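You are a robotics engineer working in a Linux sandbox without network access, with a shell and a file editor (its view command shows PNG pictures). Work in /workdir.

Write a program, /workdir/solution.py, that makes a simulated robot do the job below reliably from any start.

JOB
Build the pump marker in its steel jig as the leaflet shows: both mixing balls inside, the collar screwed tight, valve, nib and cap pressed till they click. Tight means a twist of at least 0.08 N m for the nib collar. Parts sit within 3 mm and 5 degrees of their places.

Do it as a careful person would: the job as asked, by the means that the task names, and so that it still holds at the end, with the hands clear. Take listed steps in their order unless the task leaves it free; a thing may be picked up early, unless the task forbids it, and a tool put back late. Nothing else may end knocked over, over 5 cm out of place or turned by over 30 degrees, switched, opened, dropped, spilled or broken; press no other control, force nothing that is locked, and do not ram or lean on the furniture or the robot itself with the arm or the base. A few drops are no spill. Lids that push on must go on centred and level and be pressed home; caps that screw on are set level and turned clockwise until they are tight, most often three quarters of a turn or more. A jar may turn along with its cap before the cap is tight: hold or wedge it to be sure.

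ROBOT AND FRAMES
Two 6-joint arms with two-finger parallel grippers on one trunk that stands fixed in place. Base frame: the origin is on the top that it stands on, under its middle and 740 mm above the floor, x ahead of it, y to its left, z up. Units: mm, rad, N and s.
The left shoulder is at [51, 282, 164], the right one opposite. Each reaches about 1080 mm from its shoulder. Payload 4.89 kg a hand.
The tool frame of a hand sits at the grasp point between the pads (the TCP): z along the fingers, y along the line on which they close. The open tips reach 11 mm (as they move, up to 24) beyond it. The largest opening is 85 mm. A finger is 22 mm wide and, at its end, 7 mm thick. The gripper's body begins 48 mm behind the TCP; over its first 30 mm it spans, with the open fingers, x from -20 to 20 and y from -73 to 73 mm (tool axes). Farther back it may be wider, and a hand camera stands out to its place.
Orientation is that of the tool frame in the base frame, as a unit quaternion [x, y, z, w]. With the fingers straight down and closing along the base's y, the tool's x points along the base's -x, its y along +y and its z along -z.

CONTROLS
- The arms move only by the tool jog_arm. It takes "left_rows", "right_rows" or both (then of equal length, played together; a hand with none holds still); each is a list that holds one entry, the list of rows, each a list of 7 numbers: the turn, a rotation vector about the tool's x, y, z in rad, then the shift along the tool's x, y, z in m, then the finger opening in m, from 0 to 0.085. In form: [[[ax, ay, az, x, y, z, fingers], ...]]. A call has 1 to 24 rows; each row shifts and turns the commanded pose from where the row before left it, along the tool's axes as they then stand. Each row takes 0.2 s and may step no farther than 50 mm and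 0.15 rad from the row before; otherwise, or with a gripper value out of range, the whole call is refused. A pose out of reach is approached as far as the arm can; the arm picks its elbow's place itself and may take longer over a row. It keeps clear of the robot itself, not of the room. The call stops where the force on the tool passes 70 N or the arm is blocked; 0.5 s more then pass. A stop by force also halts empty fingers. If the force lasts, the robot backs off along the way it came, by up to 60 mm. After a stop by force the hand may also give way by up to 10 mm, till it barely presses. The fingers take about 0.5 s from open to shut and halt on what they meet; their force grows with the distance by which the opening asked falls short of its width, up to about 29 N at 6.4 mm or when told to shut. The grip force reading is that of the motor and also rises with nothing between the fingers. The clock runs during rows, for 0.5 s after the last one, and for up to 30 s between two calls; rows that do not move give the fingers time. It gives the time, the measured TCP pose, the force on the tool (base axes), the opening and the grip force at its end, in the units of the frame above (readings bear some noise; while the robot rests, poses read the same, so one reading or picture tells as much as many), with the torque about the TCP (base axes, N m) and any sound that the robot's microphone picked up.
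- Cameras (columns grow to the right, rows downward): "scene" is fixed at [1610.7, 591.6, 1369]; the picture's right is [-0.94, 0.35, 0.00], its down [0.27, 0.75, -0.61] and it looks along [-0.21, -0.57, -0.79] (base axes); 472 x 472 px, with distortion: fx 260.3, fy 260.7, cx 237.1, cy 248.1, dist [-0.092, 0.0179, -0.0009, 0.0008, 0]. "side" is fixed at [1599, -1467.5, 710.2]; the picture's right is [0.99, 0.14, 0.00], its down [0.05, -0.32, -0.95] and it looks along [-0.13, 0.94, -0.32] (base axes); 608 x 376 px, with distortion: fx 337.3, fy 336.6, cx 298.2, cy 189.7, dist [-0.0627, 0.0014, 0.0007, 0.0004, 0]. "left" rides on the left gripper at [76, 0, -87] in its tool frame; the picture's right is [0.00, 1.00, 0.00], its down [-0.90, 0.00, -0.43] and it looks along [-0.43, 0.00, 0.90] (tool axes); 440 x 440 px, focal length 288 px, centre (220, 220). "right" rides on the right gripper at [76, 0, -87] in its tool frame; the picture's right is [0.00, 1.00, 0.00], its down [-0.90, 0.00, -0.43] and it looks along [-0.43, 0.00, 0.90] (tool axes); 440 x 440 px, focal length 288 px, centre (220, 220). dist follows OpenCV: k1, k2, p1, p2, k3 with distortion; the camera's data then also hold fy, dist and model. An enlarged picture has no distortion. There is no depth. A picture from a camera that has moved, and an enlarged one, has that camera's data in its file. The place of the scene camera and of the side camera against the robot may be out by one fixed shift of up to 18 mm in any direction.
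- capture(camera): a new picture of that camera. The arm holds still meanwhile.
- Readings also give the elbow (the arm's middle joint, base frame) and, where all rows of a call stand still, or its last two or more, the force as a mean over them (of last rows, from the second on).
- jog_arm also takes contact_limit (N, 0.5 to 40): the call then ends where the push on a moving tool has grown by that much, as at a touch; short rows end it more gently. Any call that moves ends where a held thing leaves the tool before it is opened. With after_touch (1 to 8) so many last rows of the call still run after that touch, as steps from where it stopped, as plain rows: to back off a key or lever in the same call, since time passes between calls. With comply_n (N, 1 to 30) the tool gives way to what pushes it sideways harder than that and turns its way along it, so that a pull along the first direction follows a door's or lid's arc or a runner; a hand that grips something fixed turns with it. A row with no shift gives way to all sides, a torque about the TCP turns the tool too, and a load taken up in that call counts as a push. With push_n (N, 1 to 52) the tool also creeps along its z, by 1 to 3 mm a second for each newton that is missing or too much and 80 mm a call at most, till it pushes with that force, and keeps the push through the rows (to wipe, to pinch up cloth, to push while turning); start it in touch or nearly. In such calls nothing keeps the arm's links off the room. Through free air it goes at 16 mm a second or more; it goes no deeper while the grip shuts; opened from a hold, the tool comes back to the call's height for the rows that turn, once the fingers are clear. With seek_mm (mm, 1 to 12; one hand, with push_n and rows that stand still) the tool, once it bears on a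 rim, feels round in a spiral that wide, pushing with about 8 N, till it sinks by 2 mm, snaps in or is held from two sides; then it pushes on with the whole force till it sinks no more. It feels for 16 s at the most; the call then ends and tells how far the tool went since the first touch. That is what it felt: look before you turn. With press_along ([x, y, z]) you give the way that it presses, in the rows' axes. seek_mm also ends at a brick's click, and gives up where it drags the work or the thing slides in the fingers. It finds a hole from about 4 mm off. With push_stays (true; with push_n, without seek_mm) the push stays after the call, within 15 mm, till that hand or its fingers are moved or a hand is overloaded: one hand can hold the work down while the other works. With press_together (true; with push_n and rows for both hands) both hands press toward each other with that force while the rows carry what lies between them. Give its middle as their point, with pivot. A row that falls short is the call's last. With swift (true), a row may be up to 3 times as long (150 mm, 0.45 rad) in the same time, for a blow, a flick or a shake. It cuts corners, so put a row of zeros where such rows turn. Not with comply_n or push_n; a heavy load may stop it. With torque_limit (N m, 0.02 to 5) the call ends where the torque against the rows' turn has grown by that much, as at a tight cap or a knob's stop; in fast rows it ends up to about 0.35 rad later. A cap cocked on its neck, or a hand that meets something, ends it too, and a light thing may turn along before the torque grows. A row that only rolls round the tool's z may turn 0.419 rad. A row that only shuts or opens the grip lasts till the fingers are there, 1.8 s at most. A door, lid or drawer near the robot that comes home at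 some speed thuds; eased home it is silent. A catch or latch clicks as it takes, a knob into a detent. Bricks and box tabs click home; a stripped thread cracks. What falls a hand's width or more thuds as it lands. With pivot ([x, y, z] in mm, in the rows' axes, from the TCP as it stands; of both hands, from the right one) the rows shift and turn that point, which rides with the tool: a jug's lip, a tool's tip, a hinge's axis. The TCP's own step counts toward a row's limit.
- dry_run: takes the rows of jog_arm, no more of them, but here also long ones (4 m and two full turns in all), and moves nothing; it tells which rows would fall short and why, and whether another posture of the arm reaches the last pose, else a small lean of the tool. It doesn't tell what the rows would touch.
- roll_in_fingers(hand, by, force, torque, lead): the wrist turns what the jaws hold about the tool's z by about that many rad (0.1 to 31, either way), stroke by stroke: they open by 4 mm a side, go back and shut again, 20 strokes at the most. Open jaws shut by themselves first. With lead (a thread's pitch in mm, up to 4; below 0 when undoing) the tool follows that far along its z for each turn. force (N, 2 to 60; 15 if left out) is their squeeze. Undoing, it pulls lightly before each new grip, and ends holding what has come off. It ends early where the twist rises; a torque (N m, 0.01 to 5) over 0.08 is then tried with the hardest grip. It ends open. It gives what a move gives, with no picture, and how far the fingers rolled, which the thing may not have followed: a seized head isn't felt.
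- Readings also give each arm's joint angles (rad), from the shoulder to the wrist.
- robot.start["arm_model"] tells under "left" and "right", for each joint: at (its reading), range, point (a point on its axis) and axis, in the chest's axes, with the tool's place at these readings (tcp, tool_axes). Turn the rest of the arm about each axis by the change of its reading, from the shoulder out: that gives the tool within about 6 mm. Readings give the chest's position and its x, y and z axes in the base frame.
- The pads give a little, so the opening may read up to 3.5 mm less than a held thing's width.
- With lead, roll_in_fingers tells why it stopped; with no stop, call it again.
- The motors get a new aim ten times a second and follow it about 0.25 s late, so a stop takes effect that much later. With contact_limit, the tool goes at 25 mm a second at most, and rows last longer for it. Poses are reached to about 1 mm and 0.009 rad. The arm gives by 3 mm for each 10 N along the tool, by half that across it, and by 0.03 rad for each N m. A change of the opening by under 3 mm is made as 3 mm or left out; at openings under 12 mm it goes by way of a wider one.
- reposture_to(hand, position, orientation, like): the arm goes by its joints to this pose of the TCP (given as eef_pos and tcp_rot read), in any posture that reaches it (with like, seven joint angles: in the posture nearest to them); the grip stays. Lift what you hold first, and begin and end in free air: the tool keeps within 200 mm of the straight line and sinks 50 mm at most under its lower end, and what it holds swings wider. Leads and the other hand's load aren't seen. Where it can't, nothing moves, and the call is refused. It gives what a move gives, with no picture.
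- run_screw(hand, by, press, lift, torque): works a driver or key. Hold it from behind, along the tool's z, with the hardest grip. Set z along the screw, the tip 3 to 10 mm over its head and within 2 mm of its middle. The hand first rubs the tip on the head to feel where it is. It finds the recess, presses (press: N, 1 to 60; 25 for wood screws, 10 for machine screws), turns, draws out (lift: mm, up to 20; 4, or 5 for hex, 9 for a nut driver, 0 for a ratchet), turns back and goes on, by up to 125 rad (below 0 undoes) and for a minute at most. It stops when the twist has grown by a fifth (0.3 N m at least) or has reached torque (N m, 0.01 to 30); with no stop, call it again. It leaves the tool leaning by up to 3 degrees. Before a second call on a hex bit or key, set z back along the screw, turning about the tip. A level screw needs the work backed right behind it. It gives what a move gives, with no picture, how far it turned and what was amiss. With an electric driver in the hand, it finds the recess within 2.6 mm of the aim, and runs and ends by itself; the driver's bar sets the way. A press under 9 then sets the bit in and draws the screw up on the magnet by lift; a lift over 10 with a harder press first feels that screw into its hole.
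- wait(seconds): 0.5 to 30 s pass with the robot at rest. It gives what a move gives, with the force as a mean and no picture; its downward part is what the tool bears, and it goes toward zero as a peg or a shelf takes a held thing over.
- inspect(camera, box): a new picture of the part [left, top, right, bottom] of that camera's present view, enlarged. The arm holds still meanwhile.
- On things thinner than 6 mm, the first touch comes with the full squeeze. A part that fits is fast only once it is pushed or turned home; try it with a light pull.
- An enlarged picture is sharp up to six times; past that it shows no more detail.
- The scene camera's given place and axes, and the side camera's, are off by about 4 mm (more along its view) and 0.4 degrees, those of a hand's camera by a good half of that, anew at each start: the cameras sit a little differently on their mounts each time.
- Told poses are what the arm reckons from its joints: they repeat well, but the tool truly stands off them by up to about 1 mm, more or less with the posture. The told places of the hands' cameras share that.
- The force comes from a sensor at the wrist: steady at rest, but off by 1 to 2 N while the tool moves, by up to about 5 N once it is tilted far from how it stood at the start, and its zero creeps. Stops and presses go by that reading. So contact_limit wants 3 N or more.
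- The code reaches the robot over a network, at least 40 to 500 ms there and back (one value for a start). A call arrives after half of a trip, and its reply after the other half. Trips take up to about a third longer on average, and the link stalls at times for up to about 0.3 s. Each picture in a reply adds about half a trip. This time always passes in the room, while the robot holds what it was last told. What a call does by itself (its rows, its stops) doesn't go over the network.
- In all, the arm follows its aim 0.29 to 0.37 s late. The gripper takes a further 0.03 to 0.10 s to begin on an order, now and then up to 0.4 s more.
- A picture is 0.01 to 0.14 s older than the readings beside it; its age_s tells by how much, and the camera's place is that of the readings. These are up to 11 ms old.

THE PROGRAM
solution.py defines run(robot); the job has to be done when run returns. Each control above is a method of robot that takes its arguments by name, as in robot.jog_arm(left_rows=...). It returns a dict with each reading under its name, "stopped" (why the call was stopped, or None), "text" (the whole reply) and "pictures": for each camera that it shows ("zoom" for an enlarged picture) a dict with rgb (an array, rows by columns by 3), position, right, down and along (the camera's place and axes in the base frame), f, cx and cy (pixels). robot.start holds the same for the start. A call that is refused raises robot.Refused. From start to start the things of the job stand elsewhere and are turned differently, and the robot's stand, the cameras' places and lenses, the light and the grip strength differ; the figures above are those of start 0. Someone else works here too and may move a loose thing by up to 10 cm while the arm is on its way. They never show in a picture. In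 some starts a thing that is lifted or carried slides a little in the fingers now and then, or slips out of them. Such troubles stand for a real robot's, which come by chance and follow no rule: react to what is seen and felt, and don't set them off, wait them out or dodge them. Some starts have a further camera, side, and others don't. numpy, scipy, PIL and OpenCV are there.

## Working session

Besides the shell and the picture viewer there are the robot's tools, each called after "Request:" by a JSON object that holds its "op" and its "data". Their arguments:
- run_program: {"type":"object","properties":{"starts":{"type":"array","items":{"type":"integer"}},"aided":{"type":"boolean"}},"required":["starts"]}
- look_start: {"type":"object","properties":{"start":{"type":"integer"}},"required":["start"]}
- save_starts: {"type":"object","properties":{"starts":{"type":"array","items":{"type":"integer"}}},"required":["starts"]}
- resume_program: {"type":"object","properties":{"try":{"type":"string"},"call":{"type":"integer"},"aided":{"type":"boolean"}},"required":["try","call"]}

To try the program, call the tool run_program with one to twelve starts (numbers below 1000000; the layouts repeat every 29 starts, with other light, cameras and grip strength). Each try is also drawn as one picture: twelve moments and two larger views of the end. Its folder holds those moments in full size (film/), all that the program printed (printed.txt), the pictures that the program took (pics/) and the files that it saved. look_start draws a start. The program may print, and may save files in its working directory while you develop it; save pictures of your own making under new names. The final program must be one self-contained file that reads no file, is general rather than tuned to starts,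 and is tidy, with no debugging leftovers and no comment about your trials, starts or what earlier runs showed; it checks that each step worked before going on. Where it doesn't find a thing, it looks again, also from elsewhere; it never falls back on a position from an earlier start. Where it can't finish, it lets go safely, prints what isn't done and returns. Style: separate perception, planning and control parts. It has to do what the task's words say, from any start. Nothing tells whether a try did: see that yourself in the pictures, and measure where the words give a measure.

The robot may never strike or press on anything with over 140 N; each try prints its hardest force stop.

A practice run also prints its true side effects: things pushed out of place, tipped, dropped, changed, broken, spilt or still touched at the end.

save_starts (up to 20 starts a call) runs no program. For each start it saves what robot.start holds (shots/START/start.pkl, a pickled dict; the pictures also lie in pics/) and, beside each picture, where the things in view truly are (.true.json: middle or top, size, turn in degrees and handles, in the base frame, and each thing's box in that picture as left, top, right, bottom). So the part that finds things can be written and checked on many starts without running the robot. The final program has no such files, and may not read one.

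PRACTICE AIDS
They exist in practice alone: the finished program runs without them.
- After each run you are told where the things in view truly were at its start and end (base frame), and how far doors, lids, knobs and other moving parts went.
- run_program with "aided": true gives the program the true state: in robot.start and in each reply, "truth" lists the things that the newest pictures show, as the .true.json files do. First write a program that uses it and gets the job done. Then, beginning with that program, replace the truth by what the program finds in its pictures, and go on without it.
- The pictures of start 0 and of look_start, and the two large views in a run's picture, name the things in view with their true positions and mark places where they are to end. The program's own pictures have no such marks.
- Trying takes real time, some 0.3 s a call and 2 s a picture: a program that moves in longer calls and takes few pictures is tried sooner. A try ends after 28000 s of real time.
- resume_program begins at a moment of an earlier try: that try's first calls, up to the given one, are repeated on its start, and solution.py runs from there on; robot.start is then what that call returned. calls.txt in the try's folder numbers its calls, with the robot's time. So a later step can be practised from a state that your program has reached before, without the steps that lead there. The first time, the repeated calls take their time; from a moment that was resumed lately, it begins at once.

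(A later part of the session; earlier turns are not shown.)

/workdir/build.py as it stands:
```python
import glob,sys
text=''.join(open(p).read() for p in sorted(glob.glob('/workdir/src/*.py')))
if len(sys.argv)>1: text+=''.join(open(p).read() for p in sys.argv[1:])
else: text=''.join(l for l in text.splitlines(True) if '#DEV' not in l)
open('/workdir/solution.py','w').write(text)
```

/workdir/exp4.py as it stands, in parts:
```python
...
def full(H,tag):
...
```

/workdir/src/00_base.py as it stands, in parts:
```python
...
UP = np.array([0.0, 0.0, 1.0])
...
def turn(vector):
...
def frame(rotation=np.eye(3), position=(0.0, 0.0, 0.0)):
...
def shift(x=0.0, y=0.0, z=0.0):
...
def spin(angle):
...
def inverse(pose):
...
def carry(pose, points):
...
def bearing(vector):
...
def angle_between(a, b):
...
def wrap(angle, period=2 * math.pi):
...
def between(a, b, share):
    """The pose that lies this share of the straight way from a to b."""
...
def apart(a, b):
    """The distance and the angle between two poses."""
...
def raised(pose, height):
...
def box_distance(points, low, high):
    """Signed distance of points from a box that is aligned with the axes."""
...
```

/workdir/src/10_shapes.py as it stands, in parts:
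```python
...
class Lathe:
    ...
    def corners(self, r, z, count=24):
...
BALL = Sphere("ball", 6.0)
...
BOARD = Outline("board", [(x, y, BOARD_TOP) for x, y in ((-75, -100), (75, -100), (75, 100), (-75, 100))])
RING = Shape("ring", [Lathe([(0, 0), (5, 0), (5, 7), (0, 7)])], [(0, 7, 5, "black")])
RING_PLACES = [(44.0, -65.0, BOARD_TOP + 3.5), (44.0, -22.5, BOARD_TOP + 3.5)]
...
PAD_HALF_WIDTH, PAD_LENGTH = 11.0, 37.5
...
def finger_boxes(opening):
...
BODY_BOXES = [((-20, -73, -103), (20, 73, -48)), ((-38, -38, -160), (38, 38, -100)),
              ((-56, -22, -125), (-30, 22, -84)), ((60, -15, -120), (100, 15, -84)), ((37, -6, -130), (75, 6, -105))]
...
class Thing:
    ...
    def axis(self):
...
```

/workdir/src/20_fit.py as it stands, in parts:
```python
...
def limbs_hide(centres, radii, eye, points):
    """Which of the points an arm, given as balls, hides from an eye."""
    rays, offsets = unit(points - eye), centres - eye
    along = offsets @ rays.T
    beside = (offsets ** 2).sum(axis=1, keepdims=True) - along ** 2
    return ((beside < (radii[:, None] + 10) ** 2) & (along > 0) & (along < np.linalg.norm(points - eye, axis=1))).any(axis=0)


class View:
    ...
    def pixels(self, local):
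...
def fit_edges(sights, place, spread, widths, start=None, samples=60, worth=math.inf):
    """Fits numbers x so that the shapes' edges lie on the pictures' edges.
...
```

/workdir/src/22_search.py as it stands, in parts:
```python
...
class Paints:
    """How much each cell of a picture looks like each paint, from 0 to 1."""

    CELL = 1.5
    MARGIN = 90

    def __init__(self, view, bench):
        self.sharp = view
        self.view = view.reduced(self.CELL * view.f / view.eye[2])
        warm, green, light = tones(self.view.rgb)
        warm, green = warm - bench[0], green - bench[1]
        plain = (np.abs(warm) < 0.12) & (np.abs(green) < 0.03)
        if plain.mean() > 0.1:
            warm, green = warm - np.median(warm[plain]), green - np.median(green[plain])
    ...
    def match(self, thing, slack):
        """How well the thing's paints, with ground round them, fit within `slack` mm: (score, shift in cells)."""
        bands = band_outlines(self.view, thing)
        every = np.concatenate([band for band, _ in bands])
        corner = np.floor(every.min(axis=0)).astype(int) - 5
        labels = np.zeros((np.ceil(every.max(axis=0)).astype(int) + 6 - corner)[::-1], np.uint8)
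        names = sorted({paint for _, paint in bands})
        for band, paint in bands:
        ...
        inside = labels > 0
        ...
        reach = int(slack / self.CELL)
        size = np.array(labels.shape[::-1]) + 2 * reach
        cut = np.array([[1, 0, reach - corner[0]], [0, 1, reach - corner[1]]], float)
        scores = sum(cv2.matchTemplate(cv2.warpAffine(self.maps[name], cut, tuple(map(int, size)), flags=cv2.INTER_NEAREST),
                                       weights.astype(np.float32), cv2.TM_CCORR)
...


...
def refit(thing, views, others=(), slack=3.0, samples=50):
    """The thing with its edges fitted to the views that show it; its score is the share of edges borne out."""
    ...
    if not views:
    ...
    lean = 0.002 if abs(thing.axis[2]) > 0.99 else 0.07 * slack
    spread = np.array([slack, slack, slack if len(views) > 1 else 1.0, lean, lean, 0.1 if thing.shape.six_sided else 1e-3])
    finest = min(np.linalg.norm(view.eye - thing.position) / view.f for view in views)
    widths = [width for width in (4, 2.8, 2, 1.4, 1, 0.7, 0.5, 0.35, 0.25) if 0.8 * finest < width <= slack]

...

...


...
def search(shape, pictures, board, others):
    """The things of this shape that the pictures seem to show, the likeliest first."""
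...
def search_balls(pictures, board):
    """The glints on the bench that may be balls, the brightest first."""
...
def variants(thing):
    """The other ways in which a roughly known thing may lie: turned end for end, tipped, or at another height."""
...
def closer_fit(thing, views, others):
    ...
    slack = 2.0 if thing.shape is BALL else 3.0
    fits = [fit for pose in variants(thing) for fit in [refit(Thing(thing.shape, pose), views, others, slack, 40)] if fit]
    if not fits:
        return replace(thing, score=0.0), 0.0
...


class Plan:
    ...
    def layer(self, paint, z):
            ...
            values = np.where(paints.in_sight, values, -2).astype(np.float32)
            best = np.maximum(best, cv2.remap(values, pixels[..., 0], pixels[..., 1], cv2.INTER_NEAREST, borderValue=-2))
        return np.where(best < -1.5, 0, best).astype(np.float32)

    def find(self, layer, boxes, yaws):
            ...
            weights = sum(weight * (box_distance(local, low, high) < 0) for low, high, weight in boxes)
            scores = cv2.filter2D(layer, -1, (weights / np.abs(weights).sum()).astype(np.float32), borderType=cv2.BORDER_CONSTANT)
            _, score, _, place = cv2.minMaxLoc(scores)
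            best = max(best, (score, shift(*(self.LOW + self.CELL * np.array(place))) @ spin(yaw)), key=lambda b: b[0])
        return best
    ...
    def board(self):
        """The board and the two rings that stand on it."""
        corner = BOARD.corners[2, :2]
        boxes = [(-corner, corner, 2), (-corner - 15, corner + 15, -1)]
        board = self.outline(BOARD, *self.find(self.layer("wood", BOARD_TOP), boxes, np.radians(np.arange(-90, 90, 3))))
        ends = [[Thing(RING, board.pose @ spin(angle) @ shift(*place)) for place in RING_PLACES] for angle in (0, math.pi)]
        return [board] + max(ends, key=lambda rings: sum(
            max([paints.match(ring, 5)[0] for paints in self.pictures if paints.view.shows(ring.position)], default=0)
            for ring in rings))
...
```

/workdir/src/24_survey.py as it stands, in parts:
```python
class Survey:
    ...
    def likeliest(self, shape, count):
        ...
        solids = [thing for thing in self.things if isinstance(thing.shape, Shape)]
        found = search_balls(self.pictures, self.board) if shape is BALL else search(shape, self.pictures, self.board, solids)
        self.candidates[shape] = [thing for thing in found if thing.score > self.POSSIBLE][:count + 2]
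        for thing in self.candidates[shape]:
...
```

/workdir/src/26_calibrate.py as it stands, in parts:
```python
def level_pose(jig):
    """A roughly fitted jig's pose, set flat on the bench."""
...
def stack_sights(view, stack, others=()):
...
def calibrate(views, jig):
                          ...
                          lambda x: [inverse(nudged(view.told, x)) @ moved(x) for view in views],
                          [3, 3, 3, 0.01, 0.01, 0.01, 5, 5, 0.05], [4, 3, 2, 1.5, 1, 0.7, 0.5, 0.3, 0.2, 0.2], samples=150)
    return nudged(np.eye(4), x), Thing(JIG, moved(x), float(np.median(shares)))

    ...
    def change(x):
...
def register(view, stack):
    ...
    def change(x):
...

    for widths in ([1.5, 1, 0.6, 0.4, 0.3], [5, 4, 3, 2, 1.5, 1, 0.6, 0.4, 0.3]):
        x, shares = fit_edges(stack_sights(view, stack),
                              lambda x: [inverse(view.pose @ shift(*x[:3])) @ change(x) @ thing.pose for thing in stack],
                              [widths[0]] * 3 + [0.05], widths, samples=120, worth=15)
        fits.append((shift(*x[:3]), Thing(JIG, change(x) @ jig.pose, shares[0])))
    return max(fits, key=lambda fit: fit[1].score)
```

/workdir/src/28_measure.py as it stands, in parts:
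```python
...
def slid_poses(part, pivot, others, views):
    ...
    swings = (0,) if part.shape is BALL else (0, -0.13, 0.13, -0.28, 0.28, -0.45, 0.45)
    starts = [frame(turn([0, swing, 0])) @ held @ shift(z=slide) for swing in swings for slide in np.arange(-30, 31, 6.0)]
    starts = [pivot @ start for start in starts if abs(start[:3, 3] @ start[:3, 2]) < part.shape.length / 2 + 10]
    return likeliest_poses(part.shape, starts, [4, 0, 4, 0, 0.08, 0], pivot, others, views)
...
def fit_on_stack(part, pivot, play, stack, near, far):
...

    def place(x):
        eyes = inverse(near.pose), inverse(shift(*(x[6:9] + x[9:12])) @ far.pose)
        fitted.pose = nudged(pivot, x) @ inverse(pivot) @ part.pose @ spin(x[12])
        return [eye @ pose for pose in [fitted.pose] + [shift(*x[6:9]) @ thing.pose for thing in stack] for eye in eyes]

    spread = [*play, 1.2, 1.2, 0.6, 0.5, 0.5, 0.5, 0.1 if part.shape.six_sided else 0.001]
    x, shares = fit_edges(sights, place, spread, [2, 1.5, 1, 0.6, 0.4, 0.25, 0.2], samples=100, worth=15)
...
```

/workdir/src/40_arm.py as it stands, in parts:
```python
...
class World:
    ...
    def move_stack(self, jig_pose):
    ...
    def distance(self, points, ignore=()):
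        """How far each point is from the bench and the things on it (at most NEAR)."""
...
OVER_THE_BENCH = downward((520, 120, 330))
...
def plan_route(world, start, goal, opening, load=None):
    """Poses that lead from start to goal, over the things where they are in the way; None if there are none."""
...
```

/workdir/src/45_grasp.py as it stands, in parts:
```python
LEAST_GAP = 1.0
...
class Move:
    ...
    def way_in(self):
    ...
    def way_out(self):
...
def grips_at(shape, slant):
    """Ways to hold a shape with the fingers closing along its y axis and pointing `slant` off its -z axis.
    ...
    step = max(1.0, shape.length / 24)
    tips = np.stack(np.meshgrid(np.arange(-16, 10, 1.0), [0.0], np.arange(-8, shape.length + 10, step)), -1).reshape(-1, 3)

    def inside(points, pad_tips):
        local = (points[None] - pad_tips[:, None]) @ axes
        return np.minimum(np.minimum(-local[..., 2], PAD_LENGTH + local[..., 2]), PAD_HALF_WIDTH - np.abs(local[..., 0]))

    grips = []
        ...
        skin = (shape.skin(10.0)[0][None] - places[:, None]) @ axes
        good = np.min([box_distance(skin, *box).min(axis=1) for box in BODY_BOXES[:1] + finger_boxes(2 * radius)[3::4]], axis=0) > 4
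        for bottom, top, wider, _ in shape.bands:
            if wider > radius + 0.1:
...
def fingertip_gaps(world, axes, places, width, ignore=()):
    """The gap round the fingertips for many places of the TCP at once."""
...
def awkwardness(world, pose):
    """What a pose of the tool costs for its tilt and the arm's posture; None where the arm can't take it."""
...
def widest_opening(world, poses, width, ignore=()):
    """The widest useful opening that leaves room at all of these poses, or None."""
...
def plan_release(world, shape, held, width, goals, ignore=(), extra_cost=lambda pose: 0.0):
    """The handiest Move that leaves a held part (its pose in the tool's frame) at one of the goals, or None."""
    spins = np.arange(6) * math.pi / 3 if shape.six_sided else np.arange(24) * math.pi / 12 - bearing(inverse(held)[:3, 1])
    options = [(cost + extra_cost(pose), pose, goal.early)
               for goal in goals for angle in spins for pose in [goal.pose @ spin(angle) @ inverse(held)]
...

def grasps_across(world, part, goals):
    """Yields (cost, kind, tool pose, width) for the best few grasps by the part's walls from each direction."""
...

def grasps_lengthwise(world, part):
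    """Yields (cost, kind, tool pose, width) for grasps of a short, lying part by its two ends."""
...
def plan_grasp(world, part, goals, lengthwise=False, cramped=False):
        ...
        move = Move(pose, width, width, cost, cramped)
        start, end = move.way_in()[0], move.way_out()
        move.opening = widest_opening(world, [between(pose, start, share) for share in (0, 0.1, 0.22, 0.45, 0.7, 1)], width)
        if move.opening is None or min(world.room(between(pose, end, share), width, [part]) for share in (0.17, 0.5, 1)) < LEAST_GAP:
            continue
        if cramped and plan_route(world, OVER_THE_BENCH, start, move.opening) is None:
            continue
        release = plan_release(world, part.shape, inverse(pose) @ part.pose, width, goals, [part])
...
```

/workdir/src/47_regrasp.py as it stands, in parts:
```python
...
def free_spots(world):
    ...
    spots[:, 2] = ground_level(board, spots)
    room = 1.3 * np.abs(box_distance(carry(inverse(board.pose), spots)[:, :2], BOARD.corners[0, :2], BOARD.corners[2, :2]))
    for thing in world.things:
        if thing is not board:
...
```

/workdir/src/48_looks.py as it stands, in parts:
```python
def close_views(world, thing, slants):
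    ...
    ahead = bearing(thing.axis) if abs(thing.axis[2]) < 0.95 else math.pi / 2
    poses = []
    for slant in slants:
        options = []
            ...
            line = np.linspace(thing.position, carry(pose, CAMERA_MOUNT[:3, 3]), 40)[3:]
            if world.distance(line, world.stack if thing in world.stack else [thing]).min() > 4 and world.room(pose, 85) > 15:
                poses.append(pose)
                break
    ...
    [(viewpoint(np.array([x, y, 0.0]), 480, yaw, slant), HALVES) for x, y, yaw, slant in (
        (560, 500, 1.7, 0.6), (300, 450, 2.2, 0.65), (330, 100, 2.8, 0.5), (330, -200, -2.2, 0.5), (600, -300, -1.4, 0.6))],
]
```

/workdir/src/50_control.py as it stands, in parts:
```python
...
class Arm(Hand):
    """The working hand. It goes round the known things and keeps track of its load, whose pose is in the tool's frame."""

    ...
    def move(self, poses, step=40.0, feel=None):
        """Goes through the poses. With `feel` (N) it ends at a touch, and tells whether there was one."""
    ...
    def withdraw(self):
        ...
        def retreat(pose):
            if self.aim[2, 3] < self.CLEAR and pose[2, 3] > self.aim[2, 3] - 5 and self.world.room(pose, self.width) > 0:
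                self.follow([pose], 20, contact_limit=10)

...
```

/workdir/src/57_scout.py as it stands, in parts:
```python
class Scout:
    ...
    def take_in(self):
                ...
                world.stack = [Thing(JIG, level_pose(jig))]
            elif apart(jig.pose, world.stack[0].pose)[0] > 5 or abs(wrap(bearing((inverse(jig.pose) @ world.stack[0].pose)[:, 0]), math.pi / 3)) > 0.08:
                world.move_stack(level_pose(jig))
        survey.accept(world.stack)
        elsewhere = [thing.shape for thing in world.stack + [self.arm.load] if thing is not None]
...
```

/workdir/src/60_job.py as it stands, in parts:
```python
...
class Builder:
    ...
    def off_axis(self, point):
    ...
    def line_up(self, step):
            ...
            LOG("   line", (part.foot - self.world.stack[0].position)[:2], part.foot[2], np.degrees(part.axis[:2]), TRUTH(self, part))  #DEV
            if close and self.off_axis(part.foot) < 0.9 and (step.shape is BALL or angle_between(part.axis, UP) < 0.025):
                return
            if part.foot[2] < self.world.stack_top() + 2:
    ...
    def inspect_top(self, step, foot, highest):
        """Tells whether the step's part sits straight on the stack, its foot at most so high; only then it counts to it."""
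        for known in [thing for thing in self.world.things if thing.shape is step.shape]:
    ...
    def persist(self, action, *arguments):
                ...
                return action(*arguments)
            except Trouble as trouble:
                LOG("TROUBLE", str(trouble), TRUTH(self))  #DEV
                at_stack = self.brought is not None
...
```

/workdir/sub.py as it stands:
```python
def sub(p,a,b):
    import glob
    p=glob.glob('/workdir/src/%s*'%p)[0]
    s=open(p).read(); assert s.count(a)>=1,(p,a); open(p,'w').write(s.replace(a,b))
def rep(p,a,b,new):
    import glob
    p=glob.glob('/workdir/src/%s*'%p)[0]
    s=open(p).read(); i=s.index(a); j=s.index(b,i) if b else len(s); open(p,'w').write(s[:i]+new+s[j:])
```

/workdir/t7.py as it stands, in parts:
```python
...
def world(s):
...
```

```bash
cd /workdir && cat > e.py <<'E'
from sub import *
sub('20','''    return ((beside < (radii[:, None] + 10) ** 2) & (along > 0) & (along < np.linalg.norm(points - eye, axis=1))).any(axis=0)
''','''    before = (along > 0) & (along < np.linalg.norm(points - eye, axis=1))
    return (before & (beside < (radii[:, None] + 10) ** 2)).any(axis=0)
''')
sub('22','    MARGIN = 90\n','')
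sub('22','''        size = np.array(labels.shape[::-1]) + 2 * reach
''','''        size = tuple(int(side + 2 * reach) for side in labels.shape[::-1])
''')
sub('22','cut, tuple(map(int, size)), flags','cut, size, flags')
sub('22','''    spread = np.array([slack, slack, slack if len(views) > 1 else 1.0, lean, lean, 0.1 if thing.shape.six_sided else 1e-3])
''','''    spread = [slack, slack, slack if len(views) > 1 else 1.0, lean, lean, 0.1 if thing.shape.six_sided else 1e-3]
''')
sub('22','''    fits = [fit for pose in variants(thing) for fit in [refit(Thing(thing.shape, pose), views, others, slack, 40)] if fit]
''','''    fits = list(filter(None, (refit(Thing(thing.shape, pose), views, others, slack, 40) for pose in variants(thing))))
''')
sub('22','''            best = np.maximum(best, cv2.remap(values, pixels[..., 0], pixels[..., 1], cv2.INTER_NEAREST, borderValue=-2))
''','''            flat = cv2.remap(values, pixels[..., 0], pixels[..., 1], cv2.INTER_NEAREST, borderValue=-2)
            best = np.maximum(best, flat)
''')
sub('22','''            scores = cv2.filter2D(layer, -1, (weights / np.abs(weights).sum()).astype(np.float32), borderType=cv2.BORDER_CONSTANT)
            _, score, _, place = cv2.minMaxLoc(scores)
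''','''            kernel = (weights / np.abs(weights).sum()).astype(np.float32)
            _, score, _, place = cv2.minMaxLoc(cv2.filter2D(layer, -1, kernel, borderType=cv2.BORDER_CONSTANT))
''')
sub('22','''        ends = [[Thing(RING, board.pose @ spin(angle) @ shift(*place)) for place in RING_PLACES] for angle in (0, math.pi)]
''','''        ends = [[Thing(RING, board.pose @ spin(angle) @ shift(*place)) for place in RING_PLACES]
                for angle in (0, math.pi)]
''')
sub('24','''        found = search_balls(self.pictures, self.board) if shape is BALL else search(shape, self.pictures, self.board, solids)
''','''        found = (search_balls(self.pictures, self.board) if shape is BALL
                 else search(shape, self.pictures, self.board, solids))
''')
sub('26','''[3, 3, 3, 0.01, 0.01, 0.01, 5, 5, 0.05], [4, 3, 2, 1.5, 1, 0.7, 0.5, 0.3, 0.2, 0.2], samples=150)''','''[3, 3, 3, 0.01, 0.01, 0.01, 5, 5, 0.05], [4, 3, 2, 1.5, 1, 0.7, 0.5, 0.3, 0.2, 0.2],
                          samples=150)''')
sub('26','''    for widths in ([1.5, 1, 0.6, 0.4, 0.3], [5, 4, 3, 2, 1.5, 1, 0.6, 0.4, 0.3]):
        x, shares = fit_edges(stack_sights(view, stack),
                              lambda x: [inverse(view.pose @ shift(*x[:3])) @ change(x) @ thing.pose for thing in stack],
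                              [widths[0]] * 3 + [0.05], widths, samples=120, worth=15)
''','''    def place(x):
        return [inverse(view.pose @ shift(*x[:3])) @ change(x) @ thing.pose for thing in stack]

    for widths in ([1.5, 1, 0.6, 0.4, 0.3], [5, 4, 3, 2, 1.5, 1, 0.6, 0.4, 0.3]):
        x, shares = fit_edges(stack_sights(view, stack), place, [widths[0]] * 3 + [0.05], widths, samples=120, worth=15)
''')
sub('28','''    starts = [frame(turn([0, swing, 0])) @ held @ shift(z=slide) for swing in swings for slide in np.arange(-30, 31, 6.0)]
''','''    starts = [frame(turn([0, swing, 0])) @ held @ shift(z=slide) for swing in swings for slide in range(-30, 31, 6)]
''')
sub('45','''    tips = np.stack(np.meshgrid(np.arange(-16, 10, 1.0), [0.0], np.arange(-8, shape.length + 10, step)), -1).reshape(-1, 3)
''','''    tips = np.array([(x, 0.0, z) for x in range(-16, 10) for z in np.arange(-8, shape.length + 10, step)])
''')
sub('45','''        return np.minimum(np.minimum(-local[..., 2], PAD_LENGTH + local[..., 2]), PAD_HALF_WIDTH - np.abs(local[..., 0]))
''','''        return np.minimum.reduce([-local[..., 2], PAD_LENGTH + local[..., 2], PAD_HALF_WIDTH - np.abs(local[..., 0])])
''')
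sub('45','''        good = np.min([box_distance(skin, *box).min(axis=1) for box in BODY_BOXES[:1] + finger_boxes(2 * radius)[3::4]], axis=0) > 4
''','''        palm = BODY_BOXES[:1] + finger_boxes(2 * radius)[3::4]
        good = np.min([box_distance(skin, *box).min(axis=1) for box in palm], axis=0) > 4
''')
sub('45','''    spins = np.arange(6) * math.pi / 3 if shape.six_sided else np.arange(24) * math.pi / 12 - bearing(inverse(held)[:3, 1])
''','''    spins = (np.arange(6) * math.pi / 3 if shape.six_sided
             else np.arange(24) * math.pi / 12 - bearing(inverse(held)[:3, 1]))
''')
rep('45','def grasps_across(','def grasps_lengthwise','''def release_costs(world, part, goals, axes, places, width):
    """For each place of the TCP on the part, the least cost of leaving it at a goal; infinite if there is no room."""
    costs = np.full(len(places), np.inf)
    for goal, angle in itertools.product(goals, (0, math.pi)):
        end = goal.pose @ spin(angle)
        turned = end[:3, :3] @ axes
        for height in np.linspace(goal.early, 0, 4) if turned[2, 2] < 0.1 else ():
            gaps = fingertip_gaps(world, turned, carry(raised(end, height), places), width, [part])
            cost = 0.3 * height + 0.8 * angle_between(turned[:, 2], -UP) ** 2 + 0.3 * np.maximum(3 - gaps, 0)
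            costs = np.where(gaps >= LEAST_GAP + 0.3, np.minimum(costs, cost), costs)
    return costs


def grasps_across(world, part, goals):
    """Yields (cost, kind, tool pose, width) for the best few grasps by the part's walls from each direction."""
    uppermost = bearing(part.pose[2, :3]) if abs(part.axis[2]) < 0.99 else 0.0
    for slant in np.radians(np.arange(0, 181, 15)):
        axes, grips = grips_at(part.shape, slant)
        for width, places, costs in grips:
            costs = costs + release_costs(world, part, goals, axes, places, width)
            places, costs = places[np.isfinite(costs)], costs[np.isfinite(costs)]
            for angle in uppermost + np.arange(24) * math.pi / 12 if len(places) else ():
                start = part.pose @ spin(angle)
                turned = start[:3, :3] @ axes
                if turned[2, 2] > -0.45 or abs(turned[2, 1]) > 0.55:
                    continue
                gaps = fingertip_gaps(world, turned, carry(start, places), width, [part])
                total = np.where(gaps >= LEAST_GAP + 0.3, costs + 0.4 * np.maximum(2.5 - gaps, 0), np.inf)
                for k in [k for k in np.argsort(total)[:3] if np.isfinite(total[k])]:
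                    for camera_under in (False, True):
                        pose = frame(turned, carry(start, places[k])) @ spin(math.pi * camera_under)
                        extra = awkwardness(world, pose)
                        if extra is not None:
                            view = 0.8 * math.sin(slant) * camera_under
                            yield total[k] + extra + view, (slant, camera_under, width), pose, width


''')
sub('45','''        start, end = move.way_in()[0], move.way_out()
        move.opening = widest_opening(world, [between(pose, start, share) for share in (0, 0.1, 0.22, 0.45, 0.7, 1)], width)
        if move.opening is None or min(world.room(between(pose, end, share), width, [part]) for share in (0.17, 0.5, 1)) < LEAST_GAP:
            continue
        if cramped and plan_route(world, OVER_THE_BENCH, start, move.opening) is None:
''','''        coming = [between(pose, move.way_in()[0], share) for share in (0, 0.1, 0.22, 0.45, 0.7, 1)]
        going = [between(pose, move.way_out(), share) for share in (0.17, 0.5, 1)]
        move.opening = widest_opening(world, coming, width)
        if move.opening is None or min(world.room(at, width, [part]) for at in going) < LEAST_GAP:
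            continue
        if cramped and plan_route(world, OVER_THE_BENCH, coming[-1], move.opening) is None:
''')
sub('47','''    room = 1.3 * np.abs(box_distance(carry(inverse(board.pose), spots)[:, :2], BOARD.corners[0, :2], BOARD.corners[2, :2]))
''','''    corner = BOARD.corners[2, :2]
    room = 1.3 * np.abs(box_distance(carry(inverse(board.pose), spots)[:, :2], -corner, corner))
''')
sub('48','''            if world.distance(line, world.stack if thing in world.stack else [thing]).min() > 4 and world.room(pose, 85) > 15:
''','''            if world.distance(line, itself).min() > 4 and world.room(pose, 85) > 15:
''')
sub('48','''    poses = []
    for slant in slants:''','''    itself, poses = world.stack if thing in world.stack else [thing], []
    for slant in slants:''')
sub('48','''        (560, 500, 1.7, 0.6), (300, 450, 2.2, 0.65), (330, 100, 2.8, 0.5), (330, -200, -2.2, 0.5), (600, -300, -1.4, 0.6))],''','''        (560, 500, 1.7, 0.6), (300, 450, 2.2, 0.65), (330, 100, 2.8, 0.5), (330, -200, -2.2, 0.5),
        (600, -300, -1.4, 0.6))],''')
sub('50','''"""The working hand. It goes round the known things and keeps track of its load, whose pose is in the tool's frame."""''','''"""The working hand. It goes round the known things and keeps track of its load (posed in the tool's frame)."""''')
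sub('50','''            if self.aim[2, 3] < self.CLEAR and pose[2, 3] > self.aim[2, 3] - 5 and self.world.room(pose, self.width) > 0:
''','''            if self.aim[2, 3] < min(self.CLEAR, pose[2, 3] + 5) and self.world.room(pose, self.width) > 0:
''')
sub('57','''            elif apart(jig.pose, world.stack[0].pose)[0] > 5 or abs(wrap(bearing((inverse(jig.pose) @ world.stack[0].pose)[:, 0]), math.pi / 3)) > 0.08:
                world.move_stack(level_pose(jig))
''','''            change = inverse(jig.pose) @ world.stack[0].pose
            if np.linalg.norm(change[:3, 3]) > 5 or abs(wrap(bearing(change[:, 0]), math.pi / 3)) > 0.08:
                world.move_stack(level_pose(jig))
''')
sub('60','''            if close and self.off_axis(part.foot) < 0.9 and (step.shape is BALL or angle_between(part.axis, UP) < 0.025):
''','''            upright = step.shape is BALL or angle_between(part.axis, UP) < 0.025
            if close and upright and self.off_axis(part.foot) < 0.9:
''')
sub('60','''"""Tells whether the step's part sits straight on the stack, its foot at most so high; only then it counts to it."""''','''"""Tells whether the step's part sits straight on the stack, with its foot at most so high; then it joins it."""''')
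sub('60','''            except Trouble as trouble:
                LOG("TROUBLE"''','''            except (Trouble, self.robot.Refused) as trouble:
                LOG("TROUBLE"''')
E
python3 e.py && python3 build.py && python3 lint.py 1 && python3 t22.py 116 121 129 144
```

```text
once: []
unused in edges {'eye'}
undefined set()
2386 lines; long: 0
116 |bar h40 343/343 top0 0.4 |bal h40 230/331 top0 0.3 |bal h25 97/181 top0 0.4 |val h25 115/229 top0 0.4 |col h40 118/251 top73 0.6 |nib h25 180/268 top0 0.6 |cap h25 58/158 top26 1.0
121 |bar h60 140/140 top38 0.5 |bal h25 104/223 top0 0.3 |bal h25 129/243 top0 0.3 |val h25 142/227 top0 0.3 |col h60 57/272 top46 0.4 |cap h25 217/318 top29 0.6
129 |bar h60 248/246 top41 0.5 |bal h60 170/240 top0 0.3 |bal h60 44/133 top0 0.2 |val h25 159/260 top0 0.3 |col h25 178/269 top57 0.7 |nib h40 209/313 top9 0.6 |cap h25 204/320 top29 0.6
144 |bar h60 171/171 top3 0.6 |bal h40 283/387 top0 0.4 |val h60 127/198 top0 0.4 |nib h25 29/235 top0 0.3 |cap h25 217/332 top0 0.4
```

Request:
{"op": "run_program", "data": {"starts": [300,301,302,303,304,305,306,307,308,309,310,311]}}

```text
start 300: the program ran to its end; ended at 791 s after 356 calls; force stops 0; side effects: none; picture: runs/062_start300/film.png
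truly, at the start (base frame, mm): steel marker jig middle [507.0, -55.0, 15.0], turned 117.0 degrees; marker barrel middle [618.0, 152.0, 14.0], turned 84.0 degrees; mixing ball middle [454.0, 120.0, 14.0], turned -28.0 degrees; mixing ball middle [482.0, 193.0, 14.0], turned 11.0 degrees; pump valve middle [402.0, 289.0, 11.0], turned -88.0 degrees; nib collar middle [387.0, 162.0, 15.0], turned -179.0 degrees; felt nib middle [545.0, 260.0, 16.0], turned 8.0 degrees; pump marker cap middle [372.0, 253.0, 16.0], turned 117.0 degrees; pump marker leaflet middle [258.0, -42.0, 133.0], turned 85.0 degrees; marker parts board middle [483.0, 173.0, 8.0], turned 92.0 degrees
truly, at the end (base frame, mm): steel marker jig middle [507.0, -55.0, 15.0], turned 117.0 degrees; marker barrel middle [507.0, -55.0, 56.0], turned -63.0 degrees; mixing ball middle [512.0, -53.0, 16.0], turned -117.0 degrees; mixing ball middle [503.0, -58.0, 22.0], turned -88.0 degrees; pump valve middle [507.0, -55.0, 104.0], turned 133.0 degrees; nib collar middle [507.0, -55.0, 114.0], turned -64.0 degrees; felt nib middle [507.0, -55.0, 137.0], turned 33.0 degrees; pump marker cap middle [507.0, -55.0, 135.0], turned -66.0 degrees; pump marker leaflet middle [258.0, -42.0, 133.0], turned 85.0 degrees; marker parts board middle [483.0, 173.0, 8.0], turned 92.0 degrees
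The marker is built.

start 301: the program ran to its end; ended at 848 s after 348 calls; force stops 0; side effects: none; picture: runs/062_start301/film.png
truly, at the start (base frame, mm): steel marker jig middle [529.0, -88.0, 15.0], turned 48.0 degrees; marker barrel middle [495.0, 87.0, 58.0], turned 147.0 degrees; mixing ball middle [546.0, 195.0, 14.0], turned -72.0 degrees; mixing ball middle [420.0, 224.0, 14.0], turned 67.0 degrees; pump valve middle [402.0, 59.0, 11.0], turned 108.0 degrees; nib collar middle [493.0, 209.0, 23.0], turned 165.0 degrees; felt nib middle [543.0, 266.0, 8.0], turned 134.0 degrees; pump marker cap middle [399.0, 137.0, 20.0], turned -117.0 degrees; pump marker leaflet middle [248.0, -82.0, 133.0], turned 87.0 degrees; marker parts board middle [490.0, 135.0, 8.0], turned 90.0 degrees
truly, at the end (base frame, mm): steel marker jig middle [529.0, -88.0, 15.0], turned 48.0 degrees; marker barrel middle [529.0, -88.0, 56.0], turned 107.0 degrees; mixing ball middle [524.0, -90.0, 22.0], turned 17.0 degrees; mixing ball middle [534.0, -87.0, 16.0], turned -56.0 degrees; pump valve middle [529.0, -88.0, 104.0], turned 20.0 degrees; nib collar middle [529.0, -88.0, 114.0], turned 41.0 degrees; felt nib middle [529.0, -88.0, 137.0], turned -135.0 degrees; pump marker cap middle [529.0, -88.0, 135.0], turned 78.0 degrees; pump marker leaflet middle [248.0, -82.0, 133.0], turned 87.0 degrees; marker parts board middle [490.0, 135.0, 8.0], turned 90.0 degrees
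The marker is built.

start 302: the program ran to its end; ended at 658 s after 324 calls; force stops 0; side effects: none; picture: runs/062_start302/film.png
truly, at the start (base frame, mm): steel marker jig middle [394.0, -78.0, 15.0], turned 56.0 degrees; marker barrel middle [394.0, 65.0, 58.0], turned 86.0 degrees; mixing ball middle [515.0, 192.0, 14.0], turned -119.0 degrees; pump valve middle [507.0, 85.0, 19.0], turned -72.0 degrees; nib collar middle [508.0, 313.0, 15.0], turned 13.0 degrees; felt nib middle [385.0, 264.0, 8.0], turned -68.0 degrees; pump marker cap middle [348.0, 218.0, 20.0], turned 102.0 degrees; marker parts board middle [439.0, 127.0, 8.0], turned 86.0 degrees; pump marker leaflet middle [204.0, -112.0, 133.0], turned 91.0 degrees
truly, at the end (base frame, mm): steel marker jig middle [394.0, -78.0, 15.0], turned 56.0 degrees; marker barrel middle [394.0, -78.0, 56.0], turned 54.0 degrees; mixing ball middle [390.0, -75.0, 22.0], turned -92.0 degrees; mixing ball middle [398.0, -81.0, 16.0], turned 168.0 degrees; pump valve middle [394.0, -78.0, 104.0], turned -122.0 degrees; nib collar middle [394.0, -78.0, 114.0], turned 39.0 degrees; felt nib middle [394.0, -78.0, 137.0], turned -163.0 degrees; pump marker cap middle [394.0, -78.0, 135.0], turned 24.0 degrees; pump marker leaflet middle [203.0, -112.0, 133.0], turned 91.0 degrees; marker parts board middle [439.0, 127.0, 8.0], turned 86.0 degrees
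The marker is built.

start 303: the program ran to its end; ended at 1065 s after 505 calls; force stops 0; side effects: none; picture: runs/062_start303/film.png
truly, at the start (base frame, mm): steel marker jig middle [484.0, -75.0, 15.0], turned -10.0 degrees; marker barrel middle [329.0, 116.0, 14.0], turned -138.0 degrees; mixing ball middle [468.0, 57.0, 14.0], turned -57.0 degrees; mixing ball middle [433.0, 160.0, 14.0], turned -76.0 degrees; pump valve middle [513.0, 184.0, 19.0], turned -8.0 degrees; nib collar middle [423.0, 188.0, 23.0], turned -128.0 degrees; felt nib middle [523.0, 235.0, 8.0], turned 146.0 degrees; pump marker cap middle [366.0, 222.0, 15.0], turned 167.0 degrees; marker parts board middle [454.0, 128.0, 8.0], turned 82.0 degrees; pump marker leaflet middle [192.0, -67.0, 133.0], turned 91.0 degrees
truly, at the end (base frame, mm): steel marker jig middle [484.0, -75.0, 15.0], turned -11.0 degrees; marker barrel middle [484.0, -75.0, 56.0], turned -73.0 degrees; mixing ball middle [480.0, -72.0, 22.0], turned -3.0 degrees; pump valve middle [484.0, -75.0, 104.0], turned -107.0 degrees; nib collar middle [484.0, -75.0, 114.0], turned -26.0 degrees; felt nib middle [484.0, -75.0, 137.0], turned 113.0 degrees; pump marker cap middle [484.0, -75.0, 135.0], turned 65.0 degrees; marker parts board middle [454.0, 128.0, 8.0], turned 82.0 degrees; pump marker leaflet middle [192.0, -67.0, 133.0], turned 91.0 degrees
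The marker is built.

start 304: the program ran to its end; ended at 778 s after 354 calls; force stops 0; side effects: none; picture: runs/062_start304/film.png
truly, at the start (base frame, mm): steel marker jig middle [458.0, -47.0, 15.0], turned -78.0 degrees; marker barrel middle [454.0, 168.0, 58.0], turned -22.0 degrees; mixing ball middle [471.0, 121.0, 14.0], turned -4.0 degrees; mixing ball middle [365.0, 105.0, 14.0], turned -30.0 degrees; pump valve middle [450.0, 65.0, 19.0], turned -107.0 degrees; nib collar middle [398.0, 156.0, 23.0], turned 127.0 degrees; felt nib middle [504.0, 184.0, 16.0], turned 35.0 degrees; pump marker cap middle [393.0, 248.0, 20.0], turned 26.0 degrees; marker parts board middle [440.0, 135.0, 8.0], turned 90.0 degrees; pump marker leaflet middle [191.0, -78.0, 133.0], turned 86.0 degrees
truly, at the end (base frame, mm): steel marker jig middle [458.0, -47.0, 15.0], turned -78.0 degrees; marker barrel middle [458.0, -47.0, 56.0], turned -18.0 degrees; nib collar middle [458.0, -47.0, 114.0], turned 137.0 degrees; felt nib middle [458.0, -47.0, 137.0], turned 23.0 degrees; pump marker cap middle [458.0, -47.0, 135.0], turned 38.0 degrees; pump marker leaflet middle [191.0, -78.0, 133.0], turned 86.0 degrees; marker parts board middle [440.0, 135.0, 8.0], turned 90.0 degrees
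The marker is built.

start 305: the program ran to its end; ended at 827 s after 357 calls; force stops 0; side effects: none; picture: runs/062_start305/film.png
truly, at the start (base frame, mm): steel marker jig middle [477.0, -107.0, 15.0], turned 65.0 degrees; marker barrel middle [481.0, 240.0, 58.0], turned -102.0 degrees; mixing ball middle [433.0, 176.0, 14.0], turned 68.0 degrees; pump valve middle [544.0, 102.0, 11.0], turned -100.0 degrees; nib collar middle [398.0, 53.0, 23.0], turned -76.0 degrees; felt nib middle [477.0, 295.0, 8.0], turned 52.0 degrees; pump marker cap middle [468.0, 66.0, 23.0], turned 98.0 degrees; marker parts board middle [436.0, 147.0, 8.0], turned 100.0 degrees; pump marker leaflet middle [189.0, -85.0, 133.0], turned 93.0 degrees
truly, at the end (base frame, mm): steel marker jig middle [477.0, -107.0, 15.0], turned 65.0 degrees; marker barrel middle [477.0, -107.0, 56.0], turned -177.0 degrees; pump valve middle [477.0, -107.0, 104.0], turned 111.0 degrees; nib collar middle [477.0, -107.0, 114.0], turned 2.0 degrees; felt nib middle [477.0, -107.0, 137.0], turned 46.0 degrees; pump marker cap middle [477.0, -107.0, 135.0], turned 73.0 degrees; pump marker leaflet middle [189.0, -85.0, 133.0], turned 93.0 degrees; marker parts board middle [436.0, 147.0, 8.0], turned 101.0 degrees
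The marker is built.

start 306: the program ran to its end; ended at 732 s after 346 calls; force stops 0; side effects: none; picture: runs/062_start306/film.png
truly, at the start (base frame, mm): steel marker jig middle [510.0, -99.0, 15.0], turned -25.0 degrees; marker barrel middle [486.0, 55.0, 58.0], turned -171.0 degrees; mixing ball middle [575.0, 155.0, 14.0], turned 43.0 degrees; mixing ball middle [536.0, 127.0, 14.0], turned -158.0 degrees; pump valve middle [616.0, 181.0, 19.0], turned -147.0 degrees; nib collar middle [621.0, 241.0, 18.0], turned 41.0 degrees; felt nib middle [570.0, 218.0, 16.0], turned -104.0 degrees; pump marker cap middle [487.0, 210.0, 23.0], turned -97.0 degrees; marker parts board middle [546.0, 122.0, 8.0], turned 88.0 degrees; pump marker leaflet middle [304.0, -25.0, 133.0], turned 88.0 degrees
truly, at the end (base frame, mm): steel marker jig middle [510.0, -99.0, 15.0], turned -25.0 degrees; marker barrel middle [510.0, -99.0, 56.0], turned 93.0 degrees; mixing ball middle [508.0, -104.0, 22.0], turned -28.0 degrees; mixing ball middle [512.0, -94.0, 16.0], turned 119.0 degrees; pump valve middle [510.0, -99.0, 104.0], turned 126.0 degrees; nib collar middle [510.0, -99.0, 114.0], turned 41.0 degrees; felt nib middle [510.0, -99.0, 137.0], turned 37.0 degrees; pump marker cap middle [510.0, -99.0, 135.0], turned 80.0 degrees; pump marker leaflet middle [304.0, -25.0, 133.0], turned 88.0 degrees; marker parts board middle [546.0, 122.0, 8.0], turned 88.0 degrees
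The marker is built.

start 307: the program ran to its end; ended at 772 s after 379 calls; force stops 0; side effects: none; picture: runs/062_start307/film.png
truly, at the start (base frame, mm): steel marker jig middle [391.0, -99.0, 15.0], turned -129.0 degrees; marker barrel middle [528.0, 90.0, 58.0], turned 162.0 degrees; mixing ball middle [477.0, 128.0, 14.0], turned 125.0 degrees; nib collar middle [478.0, 75.0, 23.0], turned 66.0 degrees; felt nib middle [377.0, 230.0, 16.0], turned 25.0 degrees; pump marker cap middle [425.0, 206.0, 24.0], turned 71.0 degrees; marker parts board middle [451.0, 141.0, 8.0], turned 98.0 degrees; pump marker leaflet middle [193.0, -79.0, 133.0], turned 93.0 degrees
truly, at the end (base frame, mm): steel marker jig middle [391.0, -99.0, 15.0], turned -130.0 degrees; marker barrel middle [391.0, -99.0, 56.0], turned 109.0 degrees; nib collar middle [391.0, -99.0, 114.0], turned 95.0 degrees; felt nib middle [391.0, -99.0, 137.0], turned -65.0 degrees; pump marker cap middle [391.0, -99.0, 135.0], turned 91.0 degrees; pump marker leaflet middle [193.0, -79.0, 133.0], turned 93.0 degrees; marker parts board middle [451.0, 141.0, 8.0], turned 98.0 degrees
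The marker is built.

start 308: the program ran to its end; ended at 960 s after 427 calls; force stops 0; side effects: none; picture: runs/062_start308/film.png
truly, at the start (base frame, mm): steel marker jig middle [566.0, -129.0, 15.0], turned -24.0 degrees; marker barrel middle [551.0, 308.0, 14.0], turned 1.0 degrees; mixing ball middle [546.0, 167.0, 14.0], turned 36.0 degrees; mixing ball middle [622.0, 76.0, 6.0], turned 124.0 degrees; pump valve middle [451.0, 42.0, 11.0], turned 127.0 degrees; nib collar middle [560.0, 47.0, 23.0], turned -90.0 degrees; felt nib middle [467.0, 256.0, 8.0], turned 94.0 degrees; pump marker cap middle [416.0, 164.0, 16.0], turned -163.0 degrees; marker parts board middle [540.0, 135.0, 8.0], turned 90.0 degrees; pump marker leaflet middle [291.0, -35.0, 133.0], turned 87.0 degrees
truly, at the end (base frame, mm): steel marker jig middle [566.0, -129.0, 15.0], turned -24.0 degrees; marker barrel middle [566.0, -129.0, 56.0], turned -86.0 degrees; nib collar middle [566.0, -129.0, 114.0], turned 48.0 degrees; felt nib middle [566.0, -129.0, 137.0], turned 174.0 degrees; pump marker cap middle [566.0, -129.0, 135.0], turned 149.0 degrees; pump marker leaflet middle [291.0, -35.0, 133.0], turned 87.0 degrees; marker parts board middle [540.0, 135.0, 8.0], turned 90.0 degrees
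The marker is built.

start 309: the program ran to its end; ended at 640 s after 295 calls; force stops 0; side effects: none; picture: runs/062_start309/film.png
truly, at the start (base frame, mm): steel marker jig middle [430.0, -45.0, 15.0], turned 76.0 degrees; marker barrel middle [427.0, 89.0, 58.0], turned -138.0 degrees; mixing ball middle [577.0, 233.0, 6.0], turned -9.0 degrees; mixing ball middle [523.0, 125.0, 14.0], turned -170.0 degrees; pump valve middle [490.0, 130.0, 19.0], turned 92.0 degrees; nib collar middle [334.0, 294.0, 15.0], turned -6.0 degrees; felt nib middle [493.0, 318.0, 8.0], turned -84.0 degrees; pump marker cap middle [555.0, 120.0, 24.0], turned -178.0 degrees; marker parts board middle [490.0, 185.0, 8.0], turned 90.0 degrees; pump marker leaflet middle [252.0, -27.0, 133.0], turned 90.0 degrees
truly, at the end (base frame, mm): steel marker jig middle [430.0, -45.0, 15.0], turned 76.0 degrees; marker barrel middle [430.0, -45.0, 56.0], turned -164.0 degrees; pump valve middle [433.0, -47.0, 111.0], turned 3.0 degrees; nib collar middle [334.0, 294.0, 15.0], turned -6.0 degrees; felt nib middle [493.0, 318.0, 8.0], turned -84.0 degrees; pump marker cap middle [555.0, 120.0, 24.0], turned -178.0 degrees; pump marker leaflet middle [252.0, -27.0, 133.0], turned 90.0 degrees
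Stopped, because the valve is not to be seen. Not done: valve pressed in, collar screwed tight, nib pressed in, cap pressed on.

start 310: the program ran to its end; ended at 746 s after 337 calls; force stops 0; side effects: none; picture: runs/062_start310/film.png
truly, at the start (base frame, mm): steel marker jig middle [383.0, -110.0, 15.0], turned 65.0 degrees; marker barrel middle [441.0, 72.0, 58.0], turned -116.0 degrees; mixing ball middle [378.0, 249.0, 6.0], turned -167.0 degrees; mixing ball middle [506.0, 193.0, 14.0], turned 85.0 degrees; pump valve middle [461.0, 171.0, 19.0], turned -82.0 degrees; nib collar middle [393.0, 199.0, 23.0], turned -30.0 degrees; felt nib middle [345.0, 161.0, 8.0], turned -35.0 degrees; pump marker cap middle [359.0, 54.0, 20.0], turned 134.0 degrees; marker parts board middle [451.0, 128.0, 8.0], turned 89.0 degrees; pump marker leaflet middle [193.0, -54.0, 133.0], turned 92.0 degrees
truly, at the end (base frame, mm): steel marker jig middle [383.0, -110.0, 15.0], turned 65.0 degrees; marker barrel middle [383.0, -110.0, 56.0], turned -117.0 degrees; nib collar middle [383.0, -110.0, 114.0], turned 80.0 degrees; felt nib middle [383.0, -110.0, 137.0], turned 75.0 degrees; pump marker cap middle [383.0, -110.0, 135.0], turned 95.0 degrees; pump marker leaflet middle [193.0, -54.0, 133.0], turned 92.0 degrees; marker parts board middle [451.0, 128.0, 8.0], turned 89.0 degrees
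The marker is built.

start 311: the program ran to its end; ended at 1215 s after 438 calls; force stops 0; side effects: none; picture: runs/062_start311/film.png
truly, at the start (base frame, mm): steel marker jig middle [534.0, -42.0, 15.0], turned 165.0 degrees; marker barrel middle [562.0, 63.0, 58.0], turned -104.0 degrees; mixing ball middle [621.0, 178.0, 6.0], turned 156.0 degrees; mixing ball middle [451.0, 226.0, 6.0], turned 52.0 degrees; pump valve middle [542.0, 121.0, 19.0], turned 67.0 degrees; nib collar middle [547.0, 209.0, 23.0], turned -132.0 degrees; felt nib middle [459.0, 75.0, 14.0], turned -180.0 degrees; pump marker cap middle [496.0, 229.0, 24.0], turned 5.0 degrees; marker parts board middle [540.0, 135.0, 8.0], turned 90.0 degrees; pump marker leaflet middle [305.0, -11.0, 133.0], turned 88.0 degrees; address label middle [357.0, 445.0, -155.0], turned 90.0 degrees
truly, at the end (base frame, mm): steel marker jig middle [534.0, -42.0, 15.0], turned 165.0 degrees; marker barrel middle [534.0, -42.0, 56.0], turned -138.0 degrees; pump valve middle [534.0, -42.0, 104.0], turned -41.0 degrees; nib collar middle [534.0, -42.0, 114.0], turned 55.0 degrees; felt nib middle [417.0, 37.0, 8.0], turned -30.0 degrees; pump marker cap middle [500.0, 229.0, 23.0], turned 3.0 degrees; pump marker leaflet middle [305.0, -11.0, 133.0], turned 88.0 degrees; marker parts board middle [540.0, 135.0, 8.0], turned 90.0 degrees
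Stopped, because the nib lies where the fingers can't take it. Not done: nib pressed in, cap pressed on.
```

```bash
cd /workdir; cp solution.py bak/solution_062.py; ls runs/062_start309 runs/062_start309/pics | head -150 | tr '\n' ' '; echo; sed -n 150,260p runs/062_start309/calls.txt | cut -c1-160
```

```text
runs/062_start309: calls.txt film film.png pics printed.txt solution.py  runs/062_start309/pics: 000_left.json 000_left.png 000_right.json 000_right.png 000_scene.json 000_scene.png 000_side.json 000_side.png 005_zoom.json 005_zoom.png 006_zoom.json 006_zoom.png 008_zoom.json 008_zoom.png 009_zoom.json 009_zoom.png 012_zoom.json 012_zoom.png 013_zoom.json 013_zoom.png 015_zoom.json 015_zoom.png 016_zoom.json 016_zoom.png 020_left.json 020_left.png 023_zoom.json 023_zoom.png 025_zoom.json 025_zoom.png 028_zoom.json 028_zoom.png 030_zoom.json 030_zoom.png 033_zoom.json 033_zoom.png 035_zoom.json 035_zoom.png 039_zoom.json 039_zoom.png 042_zoom.json 042_zoom.png 044_zoom.json 044_zoom.png 048_zoom.json 048_zoom.png 051_zoom.json 051_zoom.png 053_zoom.json 053_zoom.png 057_zoom.json 057_zoom.png 060_zoom.json 060_zoom.png 061_zoom.json 061_zoom.png 063_zoom.json 063_zoom.png 065_zoom.json 065_zoom.png 074_zoom.json 074_zoom.png 075_zoom.json 075_zoom.png 079_zoom.json 079_zoom.png 081_zoom.json 081_zoom.png 084_zoom.json 084_zoom.png 088_zoom.json 088_zoom.png 090_zoom.json 090_zoom.png 093_zoom.json 093_zoom.png 097_zoom.json 097_zoom.png 099_zoom.json 099_zoom.png 102_zoom.json 102_zoom.png 106_zoom.json 106_zoom.png 108_zoom.json 108_zoom.png 110_zoom.json 110_zoom.png 114_zoom.json 114_zoom.png 116_zoom.json 116_zoom.png 117_zoom.json 117_zoom.png 119_zoom.json 119_zoom.png 120_zoom.json 120_zoom.png 130_zoom.json 130_zoom.png 132_zoom.json 132_zoom.png 134_zoom.json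 134_zoom.png 138_zoom.json 138_zoom.png 140_zoom.json 140_zoom.png 142_zoom.json 142_zoom.png 146_zoom.json 146_zoom.png 148_zoom.json 148_zoom.png 149_zoom.json 149_zoom.png 152_zoom.json 152_zoom.png 153_zoom.json 153_zoom.png 160_zoom.json 160_zoom.png 163_zoom.json 163_zoom.png 165_zoom.json 165_zoom.png 167_zoom.json 167_zoom.png 171_zoom.json 171_zoom.png 173_zoom.json 173_zoom.png 175_zoom.json 175_zoom.png 179_zoom.json 179_zoom.png 181_zoom.json 181_zoom.png 182_zoom.json 182_zoom.png 184_zoom.json 
150 343.7 s inspect
151 344.3 s inspect
152 348.1 s jog_arm
153 348.5 s inspect
154 349.1 s inspect
155 352.5 s jog_arm
156 355.0 s jog_arm
157 356.3 s jog_arm
158 357.6 s jog_arm
159 359.4 s jog_arm
160 361.3 s jog_arm
161 364.7 s jog_arm
162 366.6 s jog_arm
163 367.0 s inspect
164 367.5 s inspect
165 372.2 s jog_arm
166 374.1 s jog_arm
167 379.9 s jog_arm
168 380.2 s inspect
169 386.3 s jog_arm
170 386.7 s inspect
171 389.8 s jog_arm
172 390.2 s inspect
173 392.0 s jog_arm
174 392.4 s inspect
175 395.9 s jog_arm
176 397.8 s jog_arm
177 398.1 s inspect
178 398.7 s inspect
179 401.8 s jog_arm
180 405.0 s jog_arm
181 405.3 s inspect
182 405.9 s inspect
183 408.2 s jog_arm
184 408.6 s inspect
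185 409.1 s inspect
186 412.1 s jog_arm
187 412.4 s inspect
188 413.0 s inspect
189 415.3 s jog_arm
190 415.7 s inspect
191 416.2 s inspect
192 422.5 s jog_arm
193 424.5 s jog_arm
194 424.9 s capture
195 433.5 s jog_arm
196 433.9 s inspect
197 434.4 s inspect
198 437.4 s jog_arm
199 437.7 s inspect
200 438.3 s inspect
201 444.5 s jog_arm
202 446.6 s jog_arm
203 446.9 s inspect
204 447.5 s inspect
205 456.5 s jog_arm
206 456.9 s inspect
207 457.4 s inspect
208 459.9 s jog_arm
209 460.3 s inspect
210 460.9 s inspect
211 467.1 s jog_arm
212 470.6 s jog_arm
213 470.9 s inspect
214 471.5 s inspect
215 474.2 s jog_arm
216 474.6 s inspect
217 475.2 s inspect
218 484.3 s jog_arm
219 487.8 s jog_arm
220 488.2 s inspect
221 488.8 s inspect
222 491.0 s jog_arm
223 491.4 s inspect
224 492.0 s inspect
225 494.9 s jog_arm
226 495.2 s inspect
227 495.8 s inspect
228 498.1 s jog_arm
229 498.5 s inspect
230 499.1 s inspect
231 505.3 s jog_arm
232 507.4 s jog_arm
233 507.8 s capture
234 516.1 s jog_arm
235 516.5 s inspect
236 517.0 s inspect
237 520.0 s jog_arm
238 520.3 s inspect
239 520.9 s inspect
240 527.1 s jog_arm
241 529.2 s jog_arm
242 529.5 s inspect
243 530.1 s inspect
244 538.5 s jog_arm
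245 538.9 s inspect
246 539.4 s inspect
247 541.9 s jog_arm
248 542.3 s inspect
249 542.9 s inspect
250 549.1 s jog_arm
251 552.5 s jog_arm
252 552.9 s inspect
253 553.5 s inspect
254 556.2 s jog_arm
255 556.6 s inspect
256 557.2 s inspect
257 566.4 s jog_arm
258 569.9 s jog_arm
259 570.3 s inspect
260 570.9 s inspect
```

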